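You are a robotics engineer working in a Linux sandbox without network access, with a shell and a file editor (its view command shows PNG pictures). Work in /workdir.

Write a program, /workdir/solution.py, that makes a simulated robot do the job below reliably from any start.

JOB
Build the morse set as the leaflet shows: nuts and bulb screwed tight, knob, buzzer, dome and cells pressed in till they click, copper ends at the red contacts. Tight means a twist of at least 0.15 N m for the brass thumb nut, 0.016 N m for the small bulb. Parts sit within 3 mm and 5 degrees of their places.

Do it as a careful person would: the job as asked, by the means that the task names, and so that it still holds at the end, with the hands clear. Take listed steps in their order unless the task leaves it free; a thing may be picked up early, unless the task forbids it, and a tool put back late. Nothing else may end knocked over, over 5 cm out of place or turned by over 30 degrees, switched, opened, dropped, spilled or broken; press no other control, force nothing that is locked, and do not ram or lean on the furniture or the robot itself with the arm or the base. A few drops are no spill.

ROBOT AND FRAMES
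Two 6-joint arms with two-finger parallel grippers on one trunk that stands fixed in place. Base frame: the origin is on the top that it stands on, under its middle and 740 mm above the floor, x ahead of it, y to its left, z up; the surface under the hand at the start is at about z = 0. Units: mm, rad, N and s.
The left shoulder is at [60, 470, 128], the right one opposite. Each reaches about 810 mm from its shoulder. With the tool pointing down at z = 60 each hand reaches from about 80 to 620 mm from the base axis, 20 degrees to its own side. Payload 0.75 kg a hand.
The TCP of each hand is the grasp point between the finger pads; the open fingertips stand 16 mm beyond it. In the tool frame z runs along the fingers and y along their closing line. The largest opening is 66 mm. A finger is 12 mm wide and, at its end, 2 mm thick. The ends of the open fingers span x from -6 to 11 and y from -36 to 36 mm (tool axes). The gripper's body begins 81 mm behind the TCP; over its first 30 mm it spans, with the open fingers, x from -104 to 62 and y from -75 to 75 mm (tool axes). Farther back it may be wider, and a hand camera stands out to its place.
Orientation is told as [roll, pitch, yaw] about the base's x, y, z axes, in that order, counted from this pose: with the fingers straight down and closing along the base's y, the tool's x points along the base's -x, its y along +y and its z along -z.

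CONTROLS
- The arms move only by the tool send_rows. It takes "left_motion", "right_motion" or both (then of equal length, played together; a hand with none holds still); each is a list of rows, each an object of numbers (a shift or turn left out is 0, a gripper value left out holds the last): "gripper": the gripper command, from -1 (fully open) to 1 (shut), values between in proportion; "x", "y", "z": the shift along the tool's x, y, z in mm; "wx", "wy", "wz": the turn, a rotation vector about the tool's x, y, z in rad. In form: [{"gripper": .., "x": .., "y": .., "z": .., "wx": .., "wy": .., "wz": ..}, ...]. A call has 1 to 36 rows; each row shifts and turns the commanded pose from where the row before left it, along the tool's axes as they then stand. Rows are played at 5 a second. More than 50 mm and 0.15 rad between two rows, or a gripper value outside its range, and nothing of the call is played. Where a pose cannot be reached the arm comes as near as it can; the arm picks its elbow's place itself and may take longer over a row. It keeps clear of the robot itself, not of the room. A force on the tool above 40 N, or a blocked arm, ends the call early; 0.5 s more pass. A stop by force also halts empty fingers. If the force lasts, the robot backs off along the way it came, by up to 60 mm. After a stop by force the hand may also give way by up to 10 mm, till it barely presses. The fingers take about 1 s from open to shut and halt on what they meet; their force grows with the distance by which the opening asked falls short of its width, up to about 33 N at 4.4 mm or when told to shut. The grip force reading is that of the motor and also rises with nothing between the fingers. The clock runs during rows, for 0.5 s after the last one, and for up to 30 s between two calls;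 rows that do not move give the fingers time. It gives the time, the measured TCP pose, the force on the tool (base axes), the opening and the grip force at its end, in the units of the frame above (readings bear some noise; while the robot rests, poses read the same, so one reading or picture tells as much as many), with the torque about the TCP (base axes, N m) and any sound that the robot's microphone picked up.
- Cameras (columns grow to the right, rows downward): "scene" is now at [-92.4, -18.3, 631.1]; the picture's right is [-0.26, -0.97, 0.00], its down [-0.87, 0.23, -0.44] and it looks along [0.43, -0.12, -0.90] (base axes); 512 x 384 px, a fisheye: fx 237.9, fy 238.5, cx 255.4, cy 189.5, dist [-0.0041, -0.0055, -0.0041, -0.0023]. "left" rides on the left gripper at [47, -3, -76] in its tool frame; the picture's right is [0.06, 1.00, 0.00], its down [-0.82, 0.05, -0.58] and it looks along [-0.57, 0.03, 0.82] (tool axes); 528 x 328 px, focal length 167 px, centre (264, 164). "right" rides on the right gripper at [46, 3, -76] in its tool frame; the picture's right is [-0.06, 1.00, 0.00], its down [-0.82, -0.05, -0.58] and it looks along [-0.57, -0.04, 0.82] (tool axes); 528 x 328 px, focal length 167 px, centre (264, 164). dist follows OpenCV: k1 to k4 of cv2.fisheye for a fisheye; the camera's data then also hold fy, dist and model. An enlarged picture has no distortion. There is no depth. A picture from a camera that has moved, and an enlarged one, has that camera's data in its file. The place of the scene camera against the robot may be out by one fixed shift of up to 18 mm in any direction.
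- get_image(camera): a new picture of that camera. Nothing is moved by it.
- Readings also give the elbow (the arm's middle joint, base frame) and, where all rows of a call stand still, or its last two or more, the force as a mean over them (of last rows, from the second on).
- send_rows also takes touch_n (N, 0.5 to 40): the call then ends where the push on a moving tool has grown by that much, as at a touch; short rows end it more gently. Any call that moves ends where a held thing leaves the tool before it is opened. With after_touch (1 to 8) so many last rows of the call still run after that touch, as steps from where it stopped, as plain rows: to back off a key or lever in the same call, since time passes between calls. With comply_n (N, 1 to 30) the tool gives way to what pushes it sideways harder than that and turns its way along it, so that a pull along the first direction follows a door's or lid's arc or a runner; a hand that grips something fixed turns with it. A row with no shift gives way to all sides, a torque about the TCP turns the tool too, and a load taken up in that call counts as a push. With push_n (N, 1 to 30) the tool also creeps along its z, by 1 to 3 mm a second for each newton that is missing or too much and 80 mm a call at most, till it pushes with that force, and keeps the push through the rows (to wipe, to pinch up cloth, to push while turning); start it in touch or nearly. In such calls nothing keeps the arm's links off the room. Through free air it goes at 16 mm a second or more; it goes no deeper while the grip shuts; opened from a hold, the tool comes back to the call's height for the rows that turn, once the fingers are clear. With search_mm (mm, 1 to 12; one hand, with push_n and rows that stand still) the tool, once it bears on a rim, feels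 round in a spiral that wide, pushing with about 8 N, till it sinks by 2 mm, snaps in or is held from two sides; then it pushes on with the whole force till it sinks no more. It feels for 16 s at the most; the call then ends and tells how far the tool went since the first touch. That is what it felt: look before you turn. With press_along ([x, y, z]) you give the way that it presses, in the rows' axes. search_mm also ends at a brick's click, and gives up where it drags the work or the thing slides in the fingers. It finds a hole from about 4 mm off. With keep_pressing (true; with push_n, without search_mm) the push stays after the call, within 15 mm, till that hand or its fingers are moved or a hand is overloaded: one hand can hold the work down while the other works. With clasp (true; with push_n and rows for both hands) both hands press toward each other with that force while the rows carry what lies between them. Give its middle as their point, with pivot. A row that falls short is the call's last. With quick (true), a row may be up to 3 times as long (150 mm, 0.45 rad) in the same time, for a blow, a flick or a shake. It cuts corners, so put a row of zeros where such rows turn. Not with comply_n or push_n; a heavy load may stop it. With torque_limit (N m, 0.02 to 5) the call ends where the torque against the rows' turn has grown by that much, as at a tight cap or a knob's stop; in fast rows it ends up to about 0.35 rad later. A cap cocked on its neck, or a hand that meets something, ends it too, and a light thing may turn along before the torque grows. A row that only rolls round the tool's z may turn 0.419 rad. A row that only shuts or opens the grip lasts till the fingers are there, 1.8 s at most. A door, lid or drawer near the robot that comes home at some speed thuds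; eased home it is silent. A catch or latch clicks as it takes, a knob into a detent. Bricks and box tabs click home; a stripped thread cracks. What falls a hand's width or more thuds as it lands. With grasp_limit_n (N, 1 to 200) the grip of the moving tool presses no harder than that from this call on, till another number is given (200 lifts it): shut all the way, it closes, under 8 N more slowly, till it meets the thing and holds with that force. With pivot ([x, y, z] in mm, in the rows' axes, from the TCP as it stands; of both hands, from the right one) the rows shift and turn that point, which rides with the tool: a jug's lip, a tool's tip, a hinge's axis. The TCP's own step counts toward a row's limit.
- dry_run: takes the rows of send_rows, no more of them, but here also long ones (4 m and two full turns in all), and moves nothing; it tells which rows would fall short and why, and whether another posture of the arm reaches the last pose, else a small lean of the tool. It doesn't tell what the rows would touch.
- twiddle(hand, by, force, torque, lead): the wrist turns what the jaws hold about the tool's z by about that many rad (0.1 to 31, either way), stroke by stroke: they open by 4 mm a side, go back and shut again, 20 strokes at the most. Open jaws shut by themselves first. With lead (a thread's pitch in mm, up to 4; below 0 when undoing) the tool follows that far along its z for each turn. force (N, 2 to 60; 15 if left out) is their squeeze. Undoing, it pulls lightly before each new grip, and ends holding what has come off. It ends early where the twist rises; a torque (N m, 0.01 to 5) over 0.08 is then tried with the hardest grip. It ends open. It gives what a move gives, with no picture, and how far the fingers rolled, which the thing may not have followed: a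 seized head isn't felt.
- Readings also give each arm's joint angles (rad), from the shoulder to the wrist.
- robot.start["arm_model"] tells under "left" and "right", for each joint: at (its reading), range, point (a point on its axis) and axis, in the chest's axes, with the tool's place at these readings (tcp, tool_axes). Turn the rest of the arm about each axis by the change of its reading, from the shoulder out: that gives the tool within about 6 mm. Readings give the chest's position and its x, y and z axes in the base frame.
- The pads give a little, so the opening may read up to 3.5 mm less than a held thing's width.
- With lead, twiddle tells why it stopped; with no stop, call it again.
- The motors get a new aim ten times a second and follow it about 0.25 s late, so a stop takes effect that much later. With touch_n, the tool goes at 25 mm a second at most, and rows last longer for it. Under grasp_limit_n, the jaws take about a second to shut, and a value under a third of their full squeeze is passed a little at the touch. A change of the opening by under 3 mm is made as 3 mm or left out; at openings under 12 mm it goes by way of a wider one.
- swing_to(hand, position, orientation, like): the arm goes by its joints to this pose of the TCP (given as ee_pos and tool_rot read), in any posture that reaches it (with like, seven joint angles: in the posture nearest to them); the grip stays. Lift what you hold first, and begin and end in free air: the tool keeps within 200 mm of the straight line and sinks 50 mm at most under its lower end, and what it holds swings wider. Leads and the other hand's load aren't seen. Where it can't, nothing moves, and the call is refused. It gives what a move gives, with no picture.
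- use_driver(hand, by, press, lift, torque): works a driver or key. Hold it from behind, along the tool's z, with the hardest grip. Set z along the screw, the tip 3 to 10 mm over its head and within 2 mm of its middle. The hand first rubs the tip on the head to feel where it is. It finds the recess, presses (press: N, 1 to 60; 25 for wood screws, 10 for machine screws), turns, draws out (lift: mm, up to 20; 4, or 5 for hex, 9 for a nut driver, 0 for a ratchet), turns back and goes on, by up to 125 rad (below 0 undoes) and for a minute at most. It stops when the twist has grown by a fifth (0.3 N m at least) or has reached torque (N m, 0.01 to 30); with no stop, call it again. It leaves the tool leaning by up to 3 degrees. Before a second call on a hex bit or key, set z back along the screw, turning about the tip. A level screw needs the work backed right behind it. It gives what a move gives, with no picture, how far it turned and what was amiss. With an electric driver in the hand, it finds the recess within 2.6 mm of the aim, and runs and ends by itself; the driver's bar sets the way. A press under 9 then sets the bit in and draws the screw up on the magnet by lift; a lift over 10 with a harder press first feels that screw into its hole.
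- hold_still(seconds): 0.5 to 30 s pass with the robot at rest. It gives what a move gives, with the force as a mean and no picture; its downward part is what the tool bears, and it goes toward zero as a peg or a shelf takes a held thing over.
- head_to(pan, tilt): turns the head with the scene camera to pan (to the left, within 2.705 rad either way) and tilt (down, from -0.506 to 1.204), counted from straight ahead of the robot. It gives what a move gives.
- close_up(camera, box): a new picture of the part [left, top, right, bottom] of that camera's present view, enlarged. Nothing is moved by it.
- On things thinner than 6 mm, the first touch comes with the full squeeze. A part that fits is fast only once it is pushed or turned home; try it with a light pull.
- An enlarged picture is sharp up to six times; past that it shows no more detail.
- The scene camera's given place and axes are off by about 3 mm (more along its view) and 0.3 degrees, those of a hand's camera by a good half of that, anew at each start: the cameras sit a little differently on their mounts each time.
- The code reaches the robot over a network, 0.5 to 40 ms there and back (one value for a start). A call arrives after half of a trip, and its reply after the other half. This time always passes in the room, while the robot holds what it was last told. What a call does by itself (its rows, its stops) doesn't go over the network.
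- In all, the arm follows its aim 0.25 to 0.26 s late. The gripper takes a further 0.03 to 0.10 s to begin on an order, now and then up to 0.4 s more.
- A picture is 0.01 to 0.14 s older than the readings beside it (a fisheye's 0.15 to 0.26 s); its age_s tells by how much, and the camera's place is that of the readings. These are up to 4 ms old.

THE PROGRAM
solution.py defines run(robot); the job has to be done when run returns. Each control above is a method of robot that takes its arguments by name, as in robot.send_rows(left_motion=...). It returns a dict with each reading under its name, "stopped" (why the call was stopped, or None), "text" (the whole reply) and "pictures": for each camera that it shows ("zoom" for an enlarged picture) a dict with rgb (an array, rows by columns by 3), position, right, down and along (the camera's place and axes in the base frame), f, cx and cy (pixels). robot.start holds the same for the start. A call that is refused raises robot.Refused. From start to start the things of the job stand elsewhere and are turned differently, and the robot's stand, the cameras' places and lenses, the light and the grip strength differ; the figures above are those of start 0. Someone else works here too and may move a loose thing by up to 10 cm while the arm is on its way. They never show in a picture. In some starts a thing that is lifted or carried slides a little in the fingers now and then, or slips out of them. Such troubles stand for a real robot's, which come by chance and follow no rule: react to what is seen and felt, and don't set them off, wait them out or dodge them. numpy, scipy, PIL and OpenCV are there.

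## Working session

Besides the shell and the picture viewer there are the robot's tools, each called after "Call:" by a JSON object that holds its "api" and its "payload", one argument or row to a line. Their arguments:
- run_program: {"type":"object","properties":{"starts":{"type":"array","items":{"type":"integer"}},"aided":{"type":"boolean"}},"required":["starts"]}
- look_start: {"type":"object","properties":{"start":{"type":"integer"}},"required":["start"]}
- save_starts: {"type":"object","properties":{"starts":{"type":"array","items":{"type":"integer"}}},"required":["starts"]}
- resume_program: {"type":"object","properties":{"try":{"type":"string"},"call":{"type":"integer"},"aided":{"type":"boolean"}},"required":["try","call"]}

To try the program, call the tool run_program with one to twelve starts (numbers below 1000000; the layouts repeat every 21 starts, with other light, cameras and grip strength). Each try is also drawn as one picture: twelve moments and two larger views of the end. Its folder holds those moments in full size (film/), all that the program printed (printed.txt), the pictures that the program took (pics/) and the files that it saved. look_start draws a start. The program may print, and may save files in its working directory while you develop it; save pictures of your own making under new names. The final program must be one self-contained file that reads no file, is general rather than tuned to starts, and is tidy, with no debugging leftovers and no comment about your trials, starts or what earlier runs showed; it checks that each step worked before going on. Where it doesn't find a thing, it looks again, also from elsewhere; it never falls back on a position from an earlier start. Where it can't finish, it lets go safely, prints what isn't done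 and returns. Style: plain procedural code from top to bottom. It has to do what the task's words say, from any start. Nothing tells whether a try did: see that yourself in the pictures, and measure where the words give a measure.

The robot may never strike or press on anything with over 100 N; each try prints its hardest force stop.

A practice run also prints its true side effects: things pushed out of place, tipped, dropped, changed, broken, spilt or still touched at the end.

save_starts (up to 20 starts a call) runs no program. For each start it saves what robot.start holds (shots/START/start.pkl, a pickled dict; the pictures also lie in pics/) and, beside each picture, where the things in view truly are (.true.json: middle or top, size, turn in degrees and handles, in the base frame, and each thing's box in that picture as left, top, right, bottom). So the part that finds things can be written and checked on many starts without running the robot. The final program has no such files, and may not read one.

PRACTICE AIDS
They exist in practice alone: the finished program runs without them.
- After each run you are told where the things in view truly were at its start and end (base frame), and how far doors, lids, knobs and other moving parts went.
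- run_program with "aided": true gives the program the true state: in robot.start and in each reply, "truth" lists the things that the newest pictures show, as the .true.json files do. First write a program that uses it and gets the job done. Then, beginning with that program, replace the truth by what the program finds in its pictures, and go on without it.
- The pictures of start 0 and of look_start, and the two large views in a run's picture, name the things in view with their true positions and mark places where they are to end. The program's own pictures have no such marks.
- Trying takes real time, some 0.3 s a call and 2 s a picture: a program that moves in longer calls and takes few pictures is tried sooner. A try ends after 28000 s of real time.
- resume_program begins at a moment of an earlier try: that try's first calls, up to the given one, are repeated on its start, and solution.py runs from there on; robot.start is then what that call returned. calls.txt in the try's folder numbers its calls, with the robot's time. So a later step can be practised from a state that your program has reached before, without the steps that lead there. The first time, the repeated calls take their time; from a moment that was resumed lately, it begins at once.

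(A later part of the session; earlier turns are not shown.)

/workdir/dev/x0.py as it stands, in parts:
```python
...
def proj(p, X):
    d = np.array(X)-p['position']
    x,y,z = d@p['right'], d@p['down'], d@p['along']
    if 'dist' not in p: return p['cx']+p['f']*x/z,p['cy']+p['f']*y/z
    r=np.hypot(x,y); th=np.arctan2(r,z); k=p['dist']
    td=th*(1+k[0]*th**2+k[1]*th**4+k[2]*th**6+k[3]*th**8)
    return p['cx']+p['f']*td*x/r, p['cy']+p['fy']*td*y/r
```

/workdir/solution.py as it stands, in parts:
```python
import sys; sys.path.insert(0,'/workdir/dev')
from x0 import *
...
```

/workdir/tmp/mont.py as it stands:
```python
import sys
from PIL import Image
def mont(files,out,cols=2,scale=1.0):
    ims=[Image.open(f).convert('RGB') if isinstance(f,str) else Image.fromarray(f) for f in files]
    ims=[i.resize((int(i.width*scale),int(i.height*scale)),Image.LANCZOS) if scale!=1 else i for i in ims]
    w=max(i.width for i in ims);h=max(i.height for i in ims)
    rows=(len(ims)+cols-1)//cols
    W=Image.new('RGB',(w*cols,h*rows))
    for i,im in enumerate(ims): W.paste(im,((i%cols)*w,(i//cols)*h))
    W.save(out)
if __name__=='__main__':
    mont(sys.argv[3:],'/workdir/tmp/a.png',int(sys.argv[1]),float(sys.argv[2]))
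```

```bash
cd /workdir; d=$(ls -d runs/* | tail -1); echo $d; cat $d/log.txt | cut -c1-200
```

```text
runs/006_start1
left [200. 250. 200.] [0, 0, 0] 4.5 [200.3, 250.5, 201.3] [0.002, -0.009, 0.0] [1.0, -1.3, 4.0] 66.0 None
left [190.  30. 150.] [0, 0, 0] 7.0 [192.2, 34.1, 143.8] [0.016, -0.007, 0.0] [-3.2, 12.8, -3.5] 66.0 None
left [150.  50.  80.] [0, 0, 0] 8.6 [155.5, 51.7, 69.4] [0.03, -0.003, 0.0] [3.5, -14.1, -2.2] 66.0 None
left [240.  50.  90.] [0, 0, 0] 10.3 [242.7, 55.9, 88.1] [0.015, -0.005, 0.005] [-5.2, 11.4, -1.6] 66.0 None
left [230. -40.  90.] [0, 0, 0] 12.1 [233.4, -35.2, 85.4] [0.017, -0.007, 0.0] [-5.4, 17.6, -2.0] 66.0 None
left [180.  20.  90.] [0.0, 0.0, -0.8] 14.4 [182.8, 21.8, 75.6] [0.03, 0.019, -0.794] [4.0, -15.1, -1.3] 66.0 None
left [190.  20.  80.] [0.0, 0.0, -1.57] 16.8 [191.4, 21.6, 74.2] [0.012, 0.016, -1.564] [2.6, -4.8, 1.2] 66.0 None
left [140.  10.  80.] [0.0, 0.0, -1.57] 18.1 [143.1, 11.4, 73.2] [0.014, 0.018, -1.571] [0.1, -1.9, -0.1] 66.0 None
left [160.  60.  80.] [0.0, 0.0, 1.2] 23.9 [162.6, 61.1, 69.8] [0.002, -0.031, 1.196] [1.5, -8.2, -2.7] 66.0 None
left [250. 190.  70.] [0, 0, 0] 26.8 [252.5, 190.3, 65.3] [0.026, 0.0, -0.002] [4.9, -9.5, -2.1] 66.0 None
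left [170. 190.  70.] [0, 0, 0] 28.3 [174.8, 192.6, 66.4] [0.025, -0.005, -0.003] [4.7, -9.4, -1.3] 66.0 None
left [100. 190.  70.] [0, 0, 0] 29.9 [106.0, 189.4, 66.4] [0.025, -0.01, -0.003] [1.4, -9.2, -1.5] 66.0 None
left [260. 265.  70.] [0, 0, 0] 32.0 [260.9, 270.6, 68.2] [0.019, -0.002, -0.002] [-5.3, 5.5, 0.1] 66.0 None
left [130. 265.  70.] [0, 0, 0] 34.0 [136.7, 268.5, 68.0] [0.016, -0.01, -0.002] [3.7, -7.3, 0.0] 66.0 None
left [200. 300. 200.] [0, 0, 0] 36.1 [200.5, 300.7, 194.8] [0.023, -0.002, -0.002] [-0.4, 0.2, -6.0] 66.0 None
left [300. 450. 250.] [0, 0, 0] 38.4 [298.2, 449.1, 250.7] [0.007, -0.002, -0.002] [-6.4, 1.0, -7.0] 66.0 None
right [ 200. -300.  200.] [0, 0, 0] 40.9 [202.9, -302.6, 197.9] [-0.007, 0.0, 0.002] [5.9, 5.9, 5.0] 66.0 None
right [190. -60. 150.] [0, 0, 0] 43.6 [191.1, -64.5, 144.7] [-0.012, -0.005, 0.001] [-3.0, -11.5, -3.0] 66.0 None
right [ 150. -100.   80.] [0, 0, 0] 45.2 [154.9, -102.5, 72.7] [-0.024, -0.004, 0.0] [3.0, 12.2, -1.4] 66.0 None
right [ 240. -100.   90.] [0, 0, 0] 46.9 [240.5, -103.2, 86.8] [-0.012, -0.005, -0.001] [-4.7, -10.2, -0.8] 66.0 None
right [240. -50.  90.] [0, 0, 0] 48.2 [240.7, -54.7, 85.4] [-0.012, -0.005, 0.002] [-4.0, -11.6, -1.7] 66.0 None
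right [230.  40.  90.] [0, 0, 0] 50.0 [230.8, 36.7, 81.6] [-0.014, -0.005, 0.004] [-5.8, -17.4, -1.8] 66.0 None
right [220. -20.  90.] [0.0, 0.0, 1.57] 53.7 [221.4, -20.7, 78.9] [-0.002, 0.031, 1.571] [5.3, 16.5, 0.0] 66.0 None
right [225. -70.  90.] [0.0, 0.0, 1.57] 55.1 [225.5, -69.9, 80.5] [-0.002, 0.028, 1.567] [5.1, 13.2, -0.8] 66.0 None
right [150. -80.  90.] [0.0, 0.0, 1.57] 56.6 [151.9, -80.7, 81.7] [-0.005, 0.026, 1.571] [3.3, 13.8, -1.4] 66.0 None
right [ 220. -100.   90.] [0.0, 0.0, -1.2] 62.3 [220.3, -102.7, 82.7] [-0.006, -0.023, -1.192] [-1.1, -0.7, -3.9] 66.0 None
right [ 230. -300.   90.] [0, 0, 0] 65.3 [233.4, -299.0, 87.9] [-0.005, -0.003, 0.004] [7.1, 7.7, -0.5] 66.0 None
right [ 160. -300.   90.] [0, 0, 0] 66.8 [164.6, -298.6, 86.2] [0.0, -0.005, 0.002] [5.2, 7.9, 0.1] 66.0 None
right [ 120. -290.   90.] [0, 0, 0] 68.2 [123.8, -290.2, 86.4] [0.0, -0.007, 0.002] [3.9, 7.4, -0.5] 66.0 None
right [ 150. -260.   90.] [0.0, 0.0, 1.2] 71.1 [150.2, -263.1, 87.3] [-0.012, 0.007, 1.197] [-2.5, -7.2, -2.8] 66.0 None
```

```bash
cd /workdir; cat > tmp/show.py <<'E'
import sys,pickle
sys.path.insert(0,'/workdir/tmp')
from mont import mont
D=pickle.load(open(sys.argv[1]+'/data.pkl','rb'))['data']
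mont([D[int(i)]['pic']['rgb'] for i in sys.argv[4:]],'/workdir/tmp/a.png',int(sys.argv[2]),float(sys.argv[3]))
E
python3 tmp/show.py runs/006_start1 3 1 12 15 18 21 30 33 36 39 42; cp tmp/a.png tmp/b.png; python3 tmp/show.py runs/006_start1 3 1 45 54 57 66 69 75 78 81 84
```

```text
(no output)
```

View /workdir/tmp/b.png

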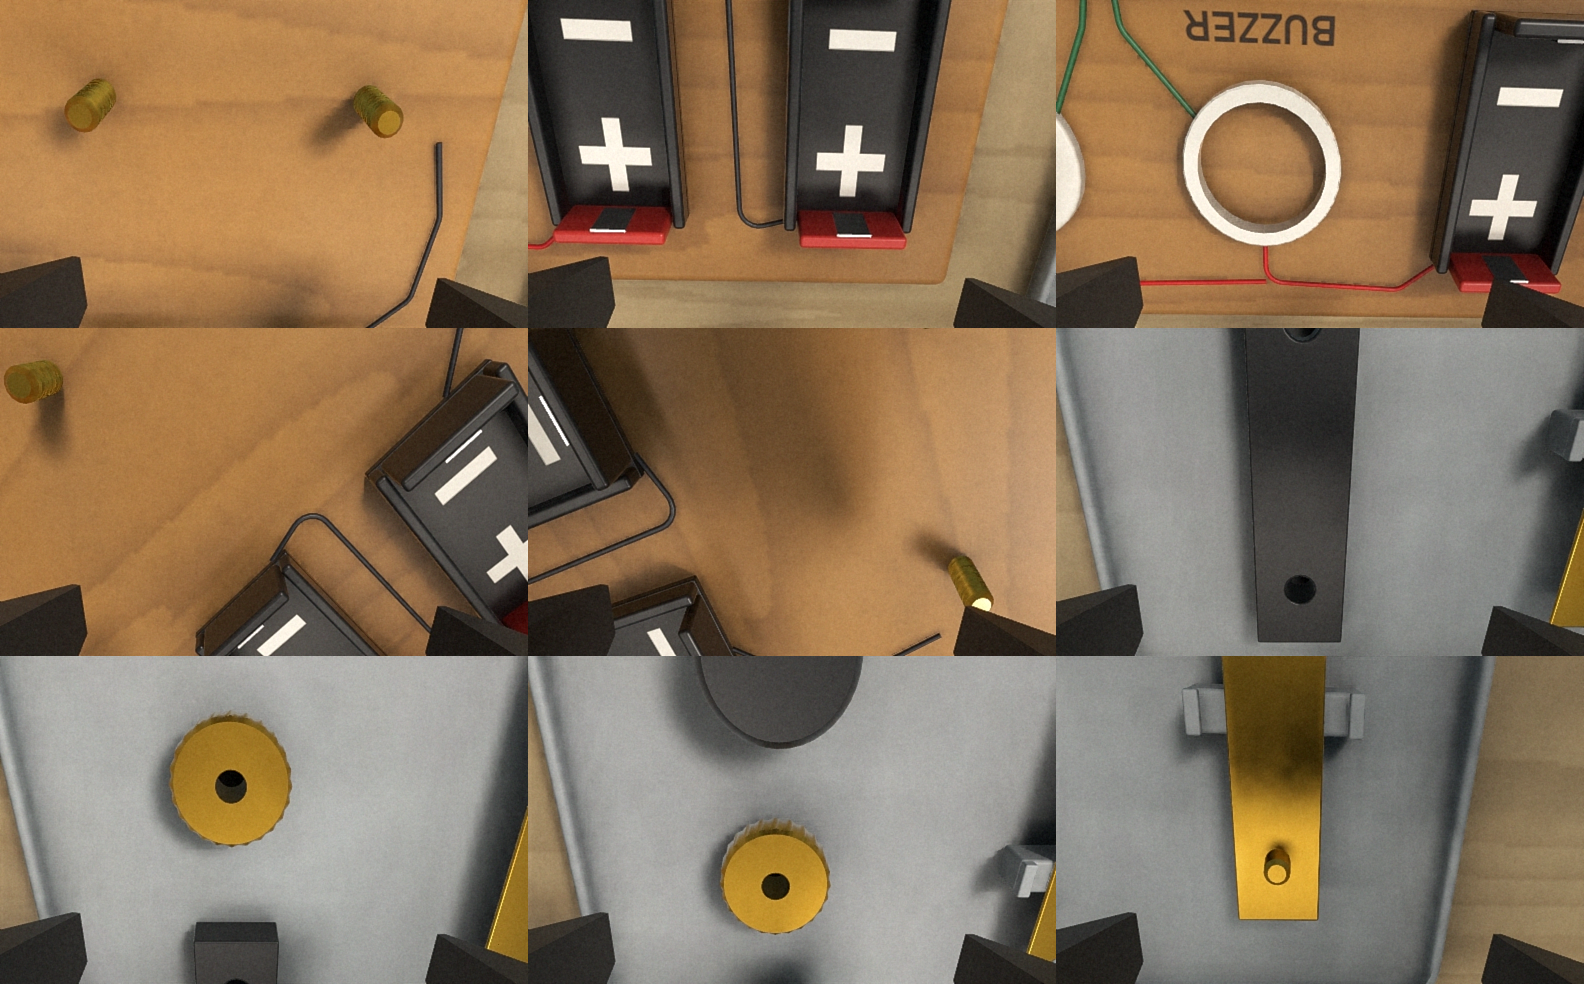

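View /workdir/tmp/a.png

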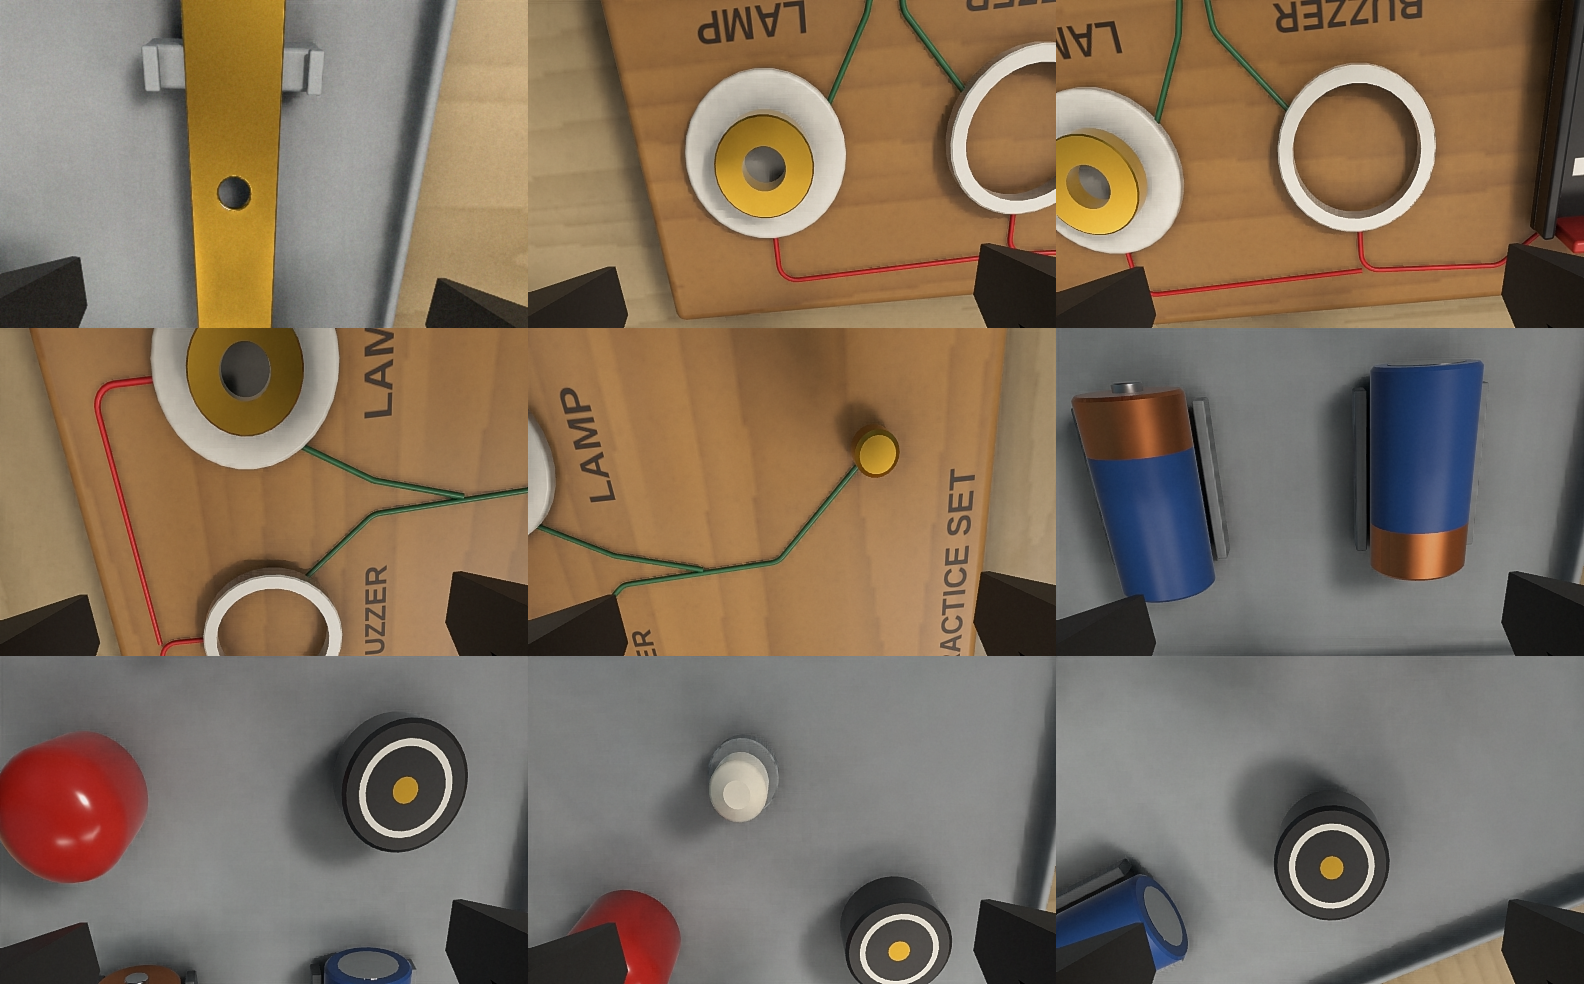

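```bash
cd /workdir; cat > tmp/ortho.py <<'E'
import sys,pickle,numpy as np,cv2
sys.path.insert(0,'/workdir/dev')
from x0 import *
D=pickle.load(open('runs/006_start1/data.pkl','rb'))['data']
def ortho(p,z,us,vs,c=(183,-18)):
    U,V=np.meshgrid(us,vs)
    X=np.stack([c[0]+V,c[1]-U,np.full_like(U,z)],-1)
    u,v=proj(p,X)
    return cv2.remap(p['rgb'],u.astype('f4')-.5,v.astype('f4')-.5,cv2.INTER_CUBIC)
us=np.arange(-140,140,.2);vs=np.arange(100,-100,-.2)
a=ortho(D[2]['pic'],14,us,vs);b=ortho(D[3]['pic'],14,us,vs)
o=np.where((us<0)[None,:,None],a,b).copy()
for u in range(-140,140,10):
    x=int((u+140)*5); cv2.line(o,(x,0),(x,12),(255,255,255),1); 
    if u%20==0: cv2.putText(o,str(u),(x,25),0,.4,(0,0,0))
    for v in range(-100,100,10): cv2.circle(o,(x,int((100-v)*5)),1,(0,255,255),-1)
for v in range(-100,100,10): cv2.putText(o,str(v),(0,int((100-v)*5)),0,.4,(0,0,0))
cv2.imwrite('tmp/a.png',o[...,::-1])
for d in D[:12]: print({k:(np.round(v,3).tolist() if k!='model' else v) for k,v in d['pic'].items() if k in('f','cx','cy','position')})
E
python3 tmp/ortho.py
```

```text
{'position': [-97.5, -0.0, 625.4], 'f': 237.9, 'cx': 255.4, 'cy': 189.5}
{'position': [-97.5, -0.0, 625.4], 'f': 1220.8, 'cx': 221.4, 'cy': 329.8}
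{'position': [-97.5, -0.0, 625.4], 'f': 1859.6, 'cx': 369.6, 'cy': 364.4}
{'position': [-97.5, -0.0, 625.4], 'f': 1840.9, 'cx': 30.7, 'cy': 364.8}
{'position': [-97.5, -0.0, 625.4], 'f': 1648.9, 'cx': 813.0, 'cy': 440.9}
{'position': [-97.5, -0.0, 625.4], 'f': 1648.9, 'cx': 845.2, 'cy': 175.7}
{'position': [-97.5, -0.0, 625.4], 'f': 1204.7, 'cx': -317.0, 'cy': 308.3}
{'position': [145.1, 30.2, 219.2], 'f': 166.6, 'cx': 264.0, 'cy': 164.0}
{'position': [145.1, 30.2, 219.2], 'f': 273.2, 'cx': 264.0, 'cy': 269.0}
{'position': [145.1, 30.2, 219.2], 'f': 546.4, 'cx': 264.0, 'cy': 373.9}
{'position': [108.4, 46.6, 144.8], 'f': 166.6, 'cx': 264.0, 'cy': 164.0}
{'position': [108.4, 46.6, 144.8], 'f': 273.2, 'cx': 264.0, 'cy': 269.0}
```

View /workdir/tmp/a.png

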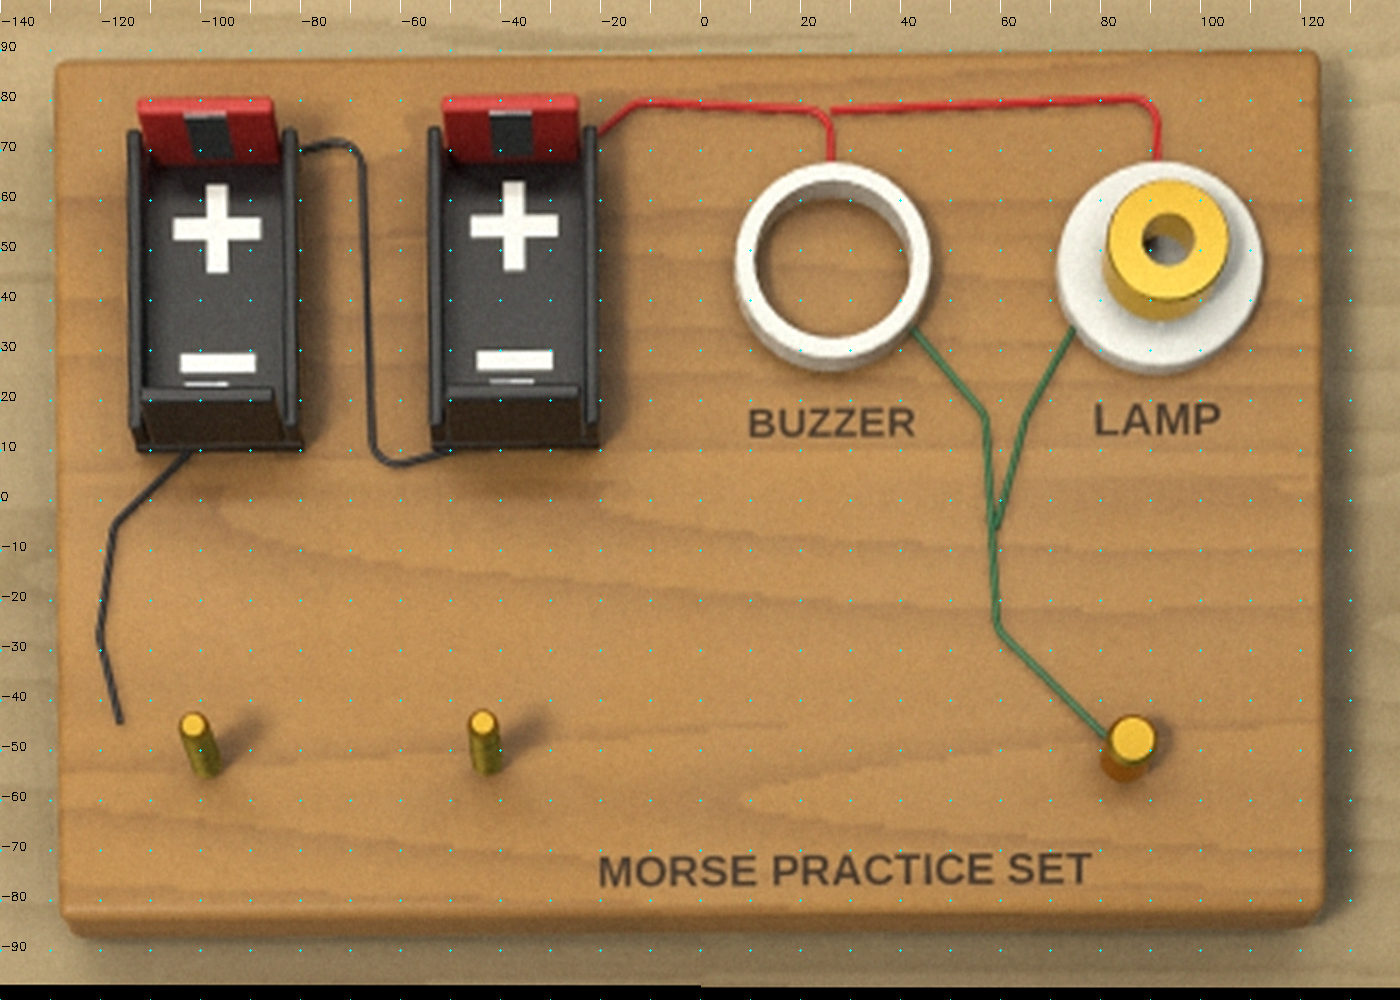

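```bash
cd /workdir; cat > dev/vis.py <<'E'
import numpy as np
import cv2
from scipy.spatial import ConvexHull
from scipy.spatial.transform import Rotation


# ---------------------------------------------------------------- poses

def pose(position=(0, 0, 0), rotation=None):
    T = np.eye(4)
    T[:3, 3] = position
    if rotation is not None:
        T[:3, :3] = rotation if np.ndim(rotation) == 2 else Rotation.from_rotvec(rotation).as_matrix()
    return T


def inverse(T):
    return pose(-T[:3, :3].T @ T[:3, 3], T[:3, :3].T)


def apply(T, points):
    return np.asarray(points, float) @ T[:3, :3].T + T[:3, 3]


def nudged(T, step):
    """The pose after a shift and a turn (six numbers) along its own axes."""
    return T @ pose(step[:3], step[3:])


def gap(A, B):
    """The step that takes pose A to pose B."""
    D = inverse(A) @ B
    return np.r_[D[:3, 3], Rotation.from_matrix(D[:3, :3]).as_rotvec()]


def unit(v):
    v = np.asarray(v, float)
    return v / np.maximum(np.linalg.norm(v, axis=-1, keepdims=True), 1e-12)


def camera_pose(picture):
    axes = np.column_stack([picture['right'], picture['down'], picture['along']])
    return pose(picture['position'], Rotation.from_matrix(axes).as_matrix())


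# ---------------------------------------------------------------- shapes made of convex solids

COLOURS = {'wood': (185, 130, 70), 'table': (185, 168, 122), 'tray': (150, 153, 155), 'brass': (180, 132, 18),
           'dark': (52, 50, 49), 'black': (15, 15, 15), 'white': (225, 220, 210), 'red': (175, 32, 28),
           'green': (55, 95, 52), 'blue': (35, 62, 135), 'copper': (170, 95, 48), 'steel': (125, 128, 130),
           'any': (0, 0, 0)}
MATERIALS = list(COLOURS)
PALETTE = np.array(list(COLOURS.values()), float)
ANY, BRASS = MATERIALS.index('any'), MATERIALS.index('brass')


def solid(material, corners, trust=1.0, creases=False):
    """A convex solid with its faces and with points all along its edges."""
    corners = np.asarray(corners, float)
    hull = ConvexHull(corners)
    planes = hull.equations
    pairs = [(a, b) for a in range(len(planes)) for b in hull.neighbors[a]
             if a < b and planes[a, :3] @ planes[b, :3] < 1 - 1e-7]
    ends = np.array([sorted(set(hull.simplices[a]) & set(hull.simplices[b])) for a, b in pairs])
    order = np.lexsort(ends.T)
    ends, pairs = ends[order], np.array(pairs)[order]
    start, span = corners[ends[:, 0]], corners[ends[:, 1]] - corners[ends[:, 0]]
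    count = np.ceil(np.linalg.norm(span, axis=1) / 0.937).astype(int)
    edge = np.repeat(np.arange(len(ends)), count)
    part = np.concatenate([(np.arange(n) + 0.5) / n for n in count])
    normals = planes[pairs[edge]][:, :, :3]
    middle = (corners.min(0) + corners.max(0)) / 2
    return {'material': MATERIALS.index(material), 'trust': trust, 'planes': np.unique(planes.round(6), axis=0),
            'middle': middle, 'radius': np.linalg.norm(corners - middle, axis=1).max(), 'corners': corners,
            'points': start[edge] + part[:, None] * span[edge], 'tangents': unit(span)[edge], 'normals': normals,
            'sharp': creases & ((normals[:, 0] * normals[:, 1]).sum(1) < 0.75)}


def box(material, xs, ys, zs, **options):
    return solid(material, [(x, y, z) for x in xs for y in ys for z in zs], **options)


def lathe(material, profile, at=(0, 0), sides=40, **options):
    """A turned solid about an upright axis; the profile lists (radius, height)."""
    turn = np.arange(sides) * 2 * np.pi / sides
    grow = 2 / (1 + np.cos(np.pi / sides))
    return solid(material, [(at[0] + grow * r * np.cos(a), at[1] + grow * r * np.sin(a), z)
                            for r, z in profile for a in turn], **options)


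def disc(material, radius, z, at=(0, 0), **options):
    return lathe(material, [(radius, z - 0.02), (radius, z + 0.02)], at, **options)


def wire(material, path, z, radius):
    solids = []
    for a, b in zip(path, path[1:]):
        side = unit([a[1] - b[1], b[0] - a[0], 0])
        ring = [radius * (np.cos(t) * side + (0, 0, np.sin(t))) for t in np.arange(8) * np.pi / 4]
        solids.append(solid(material, [np.r_[end, z] + r for end in (a, b) for r in ring]))
    return solids


def cast_rays(bodies, rays):
    """For rays from the camera: depth, material and solid of the first hit among (shape, pose) pairs."""
    depth = np.full(len(rays), np.inf)
    material = np.full(len(rays), ANY)
    owner = np.full(len(rays), -1)
    for shape, T in bodies:
        eye, way = inverse(T)[:3, 3], rays @ T[:3, :3]
        heading = unit(way)
        for s in shape:
            to = s['middle'] - eye
            near = np.flatnonzero(to @ to - (heading @ to) ** 2 < s['radius'] ** 2)
            if not len(near):
                continue
            slope = way[near] @ s['planes'][:, :3].T
            slope[np.abs(slope) < 1e-12] = 1e-12
            t = -(s['planes'][:, :3] @ eye + s['planes'][:, 3]) / slope
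            enter, leave = np.where(slope < 0, t, 0).max(1), np.where(slope > 0, t, np.inf).min(1)
            hit = (enter < leave) & (enter < depth[near])
            depth[near[hit]], material[near[hit]], owner[near[hit]] = enter[hit], s['material'], id(s)
    return depth, material, owner


# ---------------------------------------------------------------- fitting a shape to pictures

def project(picture, points):
    return picture['f'] * points[..., :2] / np.maximum(points[..., 2:], 1e-6) + (picture['cx'], picture['cy'])


def rays_at(picture, pixels):
    flat = (np.asarray(pixels, float) - (picture['cx'], picture['cy'])) / picture['f']
    return np.concatenate([flat, np.ones_like(flat[..., :1])], -1)


def colours_at(picture, pixels):
    if 'smooth' not in picture:
        picture['smooth'] = cv2.GaussianBlur(picture['rgb'].astype(np.float32), (0, 0), 0.6)
    return cv2.remap(picture['smooth'], (pixels - 0.5).astype(np.float32), None, cv2.INTER_LINEAR,
                     borderMode=cv2.BORDER_REPLICATE)


def contrast(a, b):
    """The step from colour a to colour b, as brightness and two hues, whatever the light."""
    return (b - a) / (a + b + 30) @ np.array([[0.33, 1, -0.5], [0.34, 0, 1], [0.33, -1, -0.5]], np.float32)


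def outline(picture, shape, T, others=(), spacing=4.0):
    """Points on the shape's edges that this picture should show, with the colour step across each."""
    eye = inverse(T)[:3, 3]
    chosen = []
    for number, s in enumerate(shape):
        if s['trust'] > 0:
            facing = np.einsum('nij,nj->ni', s['normals'], eye - s['points']) > 0
            keep = np.flatnonzero((facing[:, 0] != facing[:, 1]) | (s['sharp'] & facing[:, 0]))
            chosen.append(np.column_stack([s['points'][keep], s['tangents'][keep],
                                           np.tile((number, s['trust']), (len(keep), 1)), keep]))
    chosen = np.concatenate(chosen)
    seen = apply(T, chosen[:, :3])
    pixels = project(picture, seen)
    along = project(picture, seen + 0.1 * chosen[:, 3:6] @ T[:3, :3].T) - pixels
    size = picture['rgb'].shape[1::-1]
    keep = np.flatnonzero((seen[:, 2] > 15) & (pixels > 4).all(1) & (pixels < np.subtract(size, 4)).all(1)
                          & (np.linalg.norm(along, axis=1) > 0.02 * picture['f'] / np.abs(seen[:, 2])))
    across = unit(along)[:, ::-1] * (1, -1)
    cells = np.column_stack([pixels // (spacing, spacing) , chosen[:, 6], chosen[:, 2] // 1.5])[keep]
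    keep = keep[np.unique(cells, axis=0, return_index=True)[1]]
    chosen, seen, pixels, across = chosen[keep], seen[keep], pixels[keep], across[keep]
    reach = np.maximum(1.0, 0.25 * picture['f'] / seen[:, 2:]) * across
    rays = rays_at(picture, np.concatenate([pixels - reach, pixels + reach, pixels]))
    depth, material, owner = (v.reshape(3, -1) for v in cast_rays([(shape, T), *others], rays))
    own = owner[:2] == np.array([id(s) for s in shape])[chosen[:, 6].astype(int)]
    alike = material[0] == material[1]
    keep = own.any(0) & (depth[2] > seen[:, 2] - 1.0) & (own.all(0) | ~alike)
    step = contrast(PALETTE[material[0]], PALETTE[material[1]])
    step[(material[:2] == BRASS).any(0), 0] *= 0.4
    step[alike | (material[:2] == ANY).any(0)] = 0
    return {'points': chosen[keep, :3], 'pixels': pixels[keep], 'across': across[keep], 'step': unit(step[keep]),
            'trust': chosen[keep, 7] * np.where(alike[keep], 0.5, 1), 'solid': chosen[keep, 6].astype(int),
            'index': chosen[keep, 8].astype(int), 'depth': seen[keep, 2]}


def edge_strength(change, step):
    expected = step.any(-1)
    return np.where(expected, (change * step).sum(-1), np.linalg.norm(change, axis=-1))


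def find_edges(picture, marks, reach):
    """For each outline point: how far across the picture's edge lies (pixels), and how clear it is."""
    offsets = np.arange(-np.ceil(reach) - 3, np.ceil(reach) + 3.1, 0.5)
    line = marks['pixels'][:, None] + offsets[:, None] * marks['across'][:, None]
    side = marks['across'][:, None, ::-1] * (1, -1)
    profile = sum(colours_at(picture, line + k * side) for k in (-1, 0, 1)) / 3
    before, after = profile[:, :-4], profile[:, 4:]
    strength = edge_strength(contrast(before, after), marks['step'][:, None])
    steep = strength * (before + after + 30).mean(-1)
    offsets = offsets[2:-2]
    peak = (steep[:, 1:-1] >= steep[:, :-2]) & (steep[:, 1:-1] > steep[:, 2:])
    merit = peak * np.tanh(strength[:, 1:-1] / 0.25) * np.exp(-0.7 * (offsets[1:-1] / reach) ** 2)
    best, row = merit.argmax(1) + 1, np.arange(len(merit))
    low, mid, high = (steep[row, best + k] for k in (-1, 0, 1))
    shift = offsets[best] + 0.25 * np.clip((high - low) / np.maximum(2 * mid - low - high, 1e-6), -1, 1)
    return shift, np.clip((strength[row, best] - 0.025) / 0.08, 0, 1) * (merit.max(1) > 0)


def edge_slopes(picture, marks, T):
    """How each outline point moves across its edge for each of the six steps of the pose."""
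    seen = apply(T, marks['points'])
    lean = -(marks['across'] * seen[:, :2]).sum(1) / seen[:, 2]
    pull = (np.column_stack([marks['across'], lean]) * picture['f'] / seen[:, 2:]) @ T[:3, :3]
    return np.column_stack([pull, np.cross(marks['points'], pull)])


def fit_shape(pictures, shape, guess, spread, others=(), reaches=(4, 2, 1, 0.6, 0.6), start=None):
    """Fits a shape's pose in the camera's frame to pictures from one place.

    spread is the covariance of the guess; reaches are the search widths in mm.
    Gives the pose, the share of its outline that was found, and the fit's information matrix."""
    T = guess if start is None else start
    prior = np.linalg.inv(spread)
    share, information = 0.0, np.zeros((6, 6))
    for reach in reaches:
        slopes, shifts, weights, noise, width, trust = [], [], [], [], [], []
        for picture in pictures:
            marks = outline(picture, shape, T, others)
            if len(marks['points']):
                scale = picture['f'] / marks['depth']
                pixels = max(1.5, reach * np.median(scale))
                shift, clear = find_edges(picture, marks, pixels)
                slopes.append(edge_slopes(picture, marks, T))
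                shifts.append(shift)
                weights.append(clear * marks['trust'])
                trust.append(marks['trust'])
                noise.append(np.hypot(0.45, 0.12 * scale))
                width.append(np.full(len(shift), pixels))
        if not slopes:
            return T, 0.0, information
        J, shift, weight, noise, width, trust = map(np.concatenate, (slopes, shifts, weights, noise, width, trust))
        step, offset = np.zeros(6), gap(guess, T)
        for soften in (1.0, 0.7, 0.5, 0.35, 0.25, 0.2):
            scale = np.maximum(noise, soften * width)
            w = weight / (1 + ((shift - J @ step) / scale) ** 2) ** 2 / (2 * np.maximum(noise, 0.1 * width)) ** 2
            information = J.T @ (w[:, None] * J)
            step = np.linalg.solve(information + prior, J.T @ (w * shift) - prior @ offset)
        share = ((weight > 0.3 * trust) * trust * (np.abs(shift - J @ step) < 2.2 * noise)).sum() / trust.sum()
        T = nudged(T, step)
    return T, share, information


def slide_shape(picture, shape, T, reach, others=(), stride=1.5):
    """The pose after the shift across the view, of up to reach pixels, that fits best; and its score."""
    marks = outline(picture, shape, T, others)
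    if len(marks['points']) < 8:
        return T, 0.0
    some = np.linspace(0, len(marks['points']) - 1, min(250, len(marks['points']))).astype(int)
    grid = np.arange(-reach, reach + 0.1, stride)
    shifts = np.stack(np.meshgrid(grid, grid), -1).reshape(-1, 2)
    at, across = marks['pixels'][some, None] + shifts, 1.3 * stride * marks['across'][some, None]
    change = contrast(colours_at(picture, at - across), colours_at(picture, at + across))
    score = marks['trust'][some] @ np.tanh(edge_strength(change, marks['step'][some, None]) / 0.2)
    middle = marks['pixels'][some].mean(0)
    turn = np.cross(unit(rays_at(picture, middle)), unit(rays_at(picture, middle + shifts[score.argmax()])))
    return pose(rotation=turn) @ T, score.max() / marks['trust'][some].sum()
E
cat > dev/dbg.py <<'E'
import pickle,sys
sys.path.insert(0,'/workdir/tmp')
from mont import mont
from vis import *
import vis
def draw(picture,bodies,scale=2,others=()):
    im=cv2.resize(picture['rgb'],None,fx=scale,fy=scale,interpolation=cv2.INTER_CUBIC)
    for i,(sh,T) in enumerate(bodies):
        m=outline(picture,sh,T,[b for j,b in enumerate(bodies) if j!=i]+list(others))
        for p in m['pixels']:
            x,y=(p*scale).astype(int); im[y:y+2,x:x+2]=[(0,255,255),(255,0,255),(0,255,0),(255,255,0),(255,255,255)][i%5]
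    return im
def spread(mm,deg): return np.diag(np.r_[np.broadcast_to(mm,3),np.radians(np.broadcast_to(deg,3))]**2)
def stations(path):
    D=pickle.load(open(path+'/data.pkl','rb'))
    S=[]
    for d in D['data']:
        if S and S[-1]['cam']==d['cam'] and S[-1]['r']['time']==d['r']['time']: S[-1]['pics'].append(d['pic'])
        else: S.append(dict(cam=d['cam'],r=d['r'],cmd=d['cmd'],pics=[d['pic']],tag=d['tag']))
    return S,D['arm']
E
cat > dev/boardp.py <<'E'
from vis import *
P0=dict(T=14,s1x=-95,s2x=-40,sy=-55,sr=3,sh=38,px=85,py=-55,pr=4.8,ph=24,rx=28,ry=42,rR=19.3,rr=15.5,rh=20,lx=93,ly=42,lR=20,lh=17,cR=11.7,ch=30,cr=5,
 h1x=-95,h2x=-36,hy=38,hw=16.5,hl=30,hf=17,wi=13.5,wo=16.5,wl=27,wh=28,ew=13.3,ei=26,eo=29,eh=38,plusy=49,plusl=8.7,plusw=2.2,miny=23,minl=7.5,minw=2.1,wz=14.9,wr=.8,bw=125,bl=85)
W0={'a':[(-100,6),(-113.3,-6.5),(-116.5,-28.5),(-113,-46)],'b':[(-64,62),(-63,10)],'c':[(-8,75.3),(24,74)],'d':[(29,74),(87,76)],
 'e':[(44,30.5),(58.5,14),(60.3,-29),(82,-51)],'f':[(76,30.5),(66.7,14),(61.5,-4)],'g':[(28.2,63),(28.2,70)],'h':[(93,63),(93,71)]}
for k,v in W0.items():
    for i,p in enumerate(v): P0[f'w{k}{i}x']=p[0];P0[f'w{k}{i}y']=p[1]
def board(P):
    g=type('g',(),P);T=g.T
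    S=[box('wood',(-g.bw,g.bw),(-g.bl,g.bl),(0,T-.5),trust=.3),box('wood',(-g.bw+1,g.bw-1),(-g.bl+1,g.bl-1),(1,T),trust=0),box('table',(-300,140),(-150,150),(-1,0),trust=0)]
    for x in (g.s1x,g.s2x): S.append(lathe('brass',[(g.sr,T),(g.sr,g.sh-.8),(g.sr-.8,g.sh)],(x,g.sy),20))
    S.append(lathe('brass',[(g.pr,T),(g.pr,g.ph-.8),(g.pr-.8,g.ph)],(g.px,g.py),20))
    S+=[lathe('white',[(g.rR,T),(g.rR,g.rh)],(g.rx,g.ry)),disc('any',g.rr,g.rh,(g.rx,g.ry))]
    S+=[lathe('white',[(g.lR,T),(g.lR,g.lh)],(g.lx,g.ly)),lathe('brass',[(g.cR,g.lh),(g.cR,g.ch)],(g.lx,g.ly),creases=True),disc('any',g.cr,g.ch,(g.lx,g.ly))]
    for x in (g.h1x,g.h2x):
        y=g.hy
        S.append(box('dark',(x-g.hw,x+g.hw),(y-g.hl,y+g.hl),(T,g.hf),trust=.5))
        for s in (-1,1): S.append(box('dark',(x+s*g.wi,x+s*g.wo),(y-g.wl,y+g.wl),(g.hf,g.wh),trust=.5))
        S.append(box('dark',(x-g.ew,x+g.ew),(y-g.ei,y-g.eo),(g.hf,g.eh),trust=.5))
        S.append(box('red',(x-g.ew,x+g.ew),(y+g.ei,y+g.eo),(g.hf,g.eh),trust=.5))
        z=(g.hf,g.hf+.1)
        S.append(box('white',(x-g.plusl,x+g.plusl),(g.plusy-g.plusw,g.plusy+g.plusw),z))
        S.append(box('white',(x-g.plusw,x+g.plusw),(g.plusy-g.plusl,g.plusy+g.plusl),z))
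        S.append(box('white',(x-g.minl,x+g.minl),(g.miny-g.minw,g.miny+g.minw),z))
    for k,v in W0.items():
        S+=wire({'a':'dark','b':'dark','e':'green','f':'green'}.get(k,'red'),[(P[f'w{k}{i}x'],P[f'w{k}{i}y']) for i in range(len(v))],g.wz,g.wr)
    return S
E
cat > dev/t1.py <<'E'
from dbg import *
from boardp import *
import time
S,arm=stations('/workdir/runs/006_start1')
t=time.time();B=board(P0);print(time.time()-t)
TB=pose((183,-18,0),(0,0,-np.pi/2))
ims=[];out={}
for i,s in enumerate(S):
    if s['cam']=='scene' or abs(s['r'][s['cam']+'_ee_pos'][1])>150: continue
    p=s['pics'][0]; G=inverse(camera_pose(p))@TB
    t=time.time()
    best=max((slide_shape(p,B,pose(rotation=G[:3,2]*a)@G,24) for a in (-.09,-.045,0,.045,.09)),key=lambda b:b[1])
    T,sh,_=fit_shape(s['pics'][:1],B,G,spread(20,8),start=best[0],reaches=(6,5,4,3,2))
    T,sh,_=fit_shape(s['pics'],B,G,spread(20,8),start=T,reaches=(3,2,1,1))
    out[i]=T
    E=gap(camera_pose(p),TB@inverse(T))
    print(i,s['cam'],round(best[1],2),round(sh,2),E[:3].round(1),np.degrees(E[3:]).round(1),round(time.time()-t,1))
    ims.append(draw(p,[(B,T)],1))
pickle.dump(out,open('/workdir/tmp/poses.pkl','wb'))
mont(ims[:12],'/workdir/tmp/a.png',3)
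E
cd dev; python3 t1.py
```

```text
0.06377601623535156
1 left 0.48 0.53 [ 6.1 -7.8  1.5] [-2.5 -0.7  0.8] 0.6
2 left 0.28 0.52 [ 1.4 -4.4  1.8] [-1.6  0.1  2.2] 0.4
3 left 0.4 0.53 [3.7 1.1 1.9] [0.4 0.3 1.6] 0.4
4 left 0.46 0.61 [ 1.9 -2.7  2.5] [-0.8  0.   1.2] 0.6
5 left 0.48 0.47 [ 2.9 -5.2  1.2] [-0.6  0.7  2.5] 0.4
6 left 0.46 0.41 [ 6.1 -0.2 -2.6] [ 2.6 -0.2  0.5] 0.4
7 left 0.25 0.43 [ 3.3 -3.8 -0.8] [1.1 0.4 2.1] 0.5
8 left 0.42 0.48 [-0.5 -4.7  1.4] [-1.  -1.2  0.5] 0.4
14 right 0.39 0.68 [-1.2 -5.5 -0.3] [ 0.5 -0.3  1.7] 0.4
15 right 0.38 0.63 [-2.3 -1.7  1.1] [ 1.9 -0.4  2.4] 0.4
16 right 0.59 0.76 [-3.2  4.6  3.9] [3.6 0.1 2.3] 0.4
17 right 0.57 0.7 [0.1 2.  3. ] [ 2.5 -0.9  1.8] 0.4
18 right 0.49 0.48 [ 1.5 -1.3  3. ] [ 1.4 -0.7  0.9] 0.6
19 right 0.51 0.67 [-9.4 -5.3  1. ] [-1.2  3.   3.6] 0.4
20 right 0.59 0.75 [-4.2 -6.4  1.1] [-1.3  1.   3. ] 0.4
21 right 0.45 0.59 [-2.  -2.9 -0.4] [-0.1  0.7  2.9] 0.4
22 right 0.68 0.8 [3.2 0.7 2.5] [ 1.8 -2.7  0.8] 0.4
```

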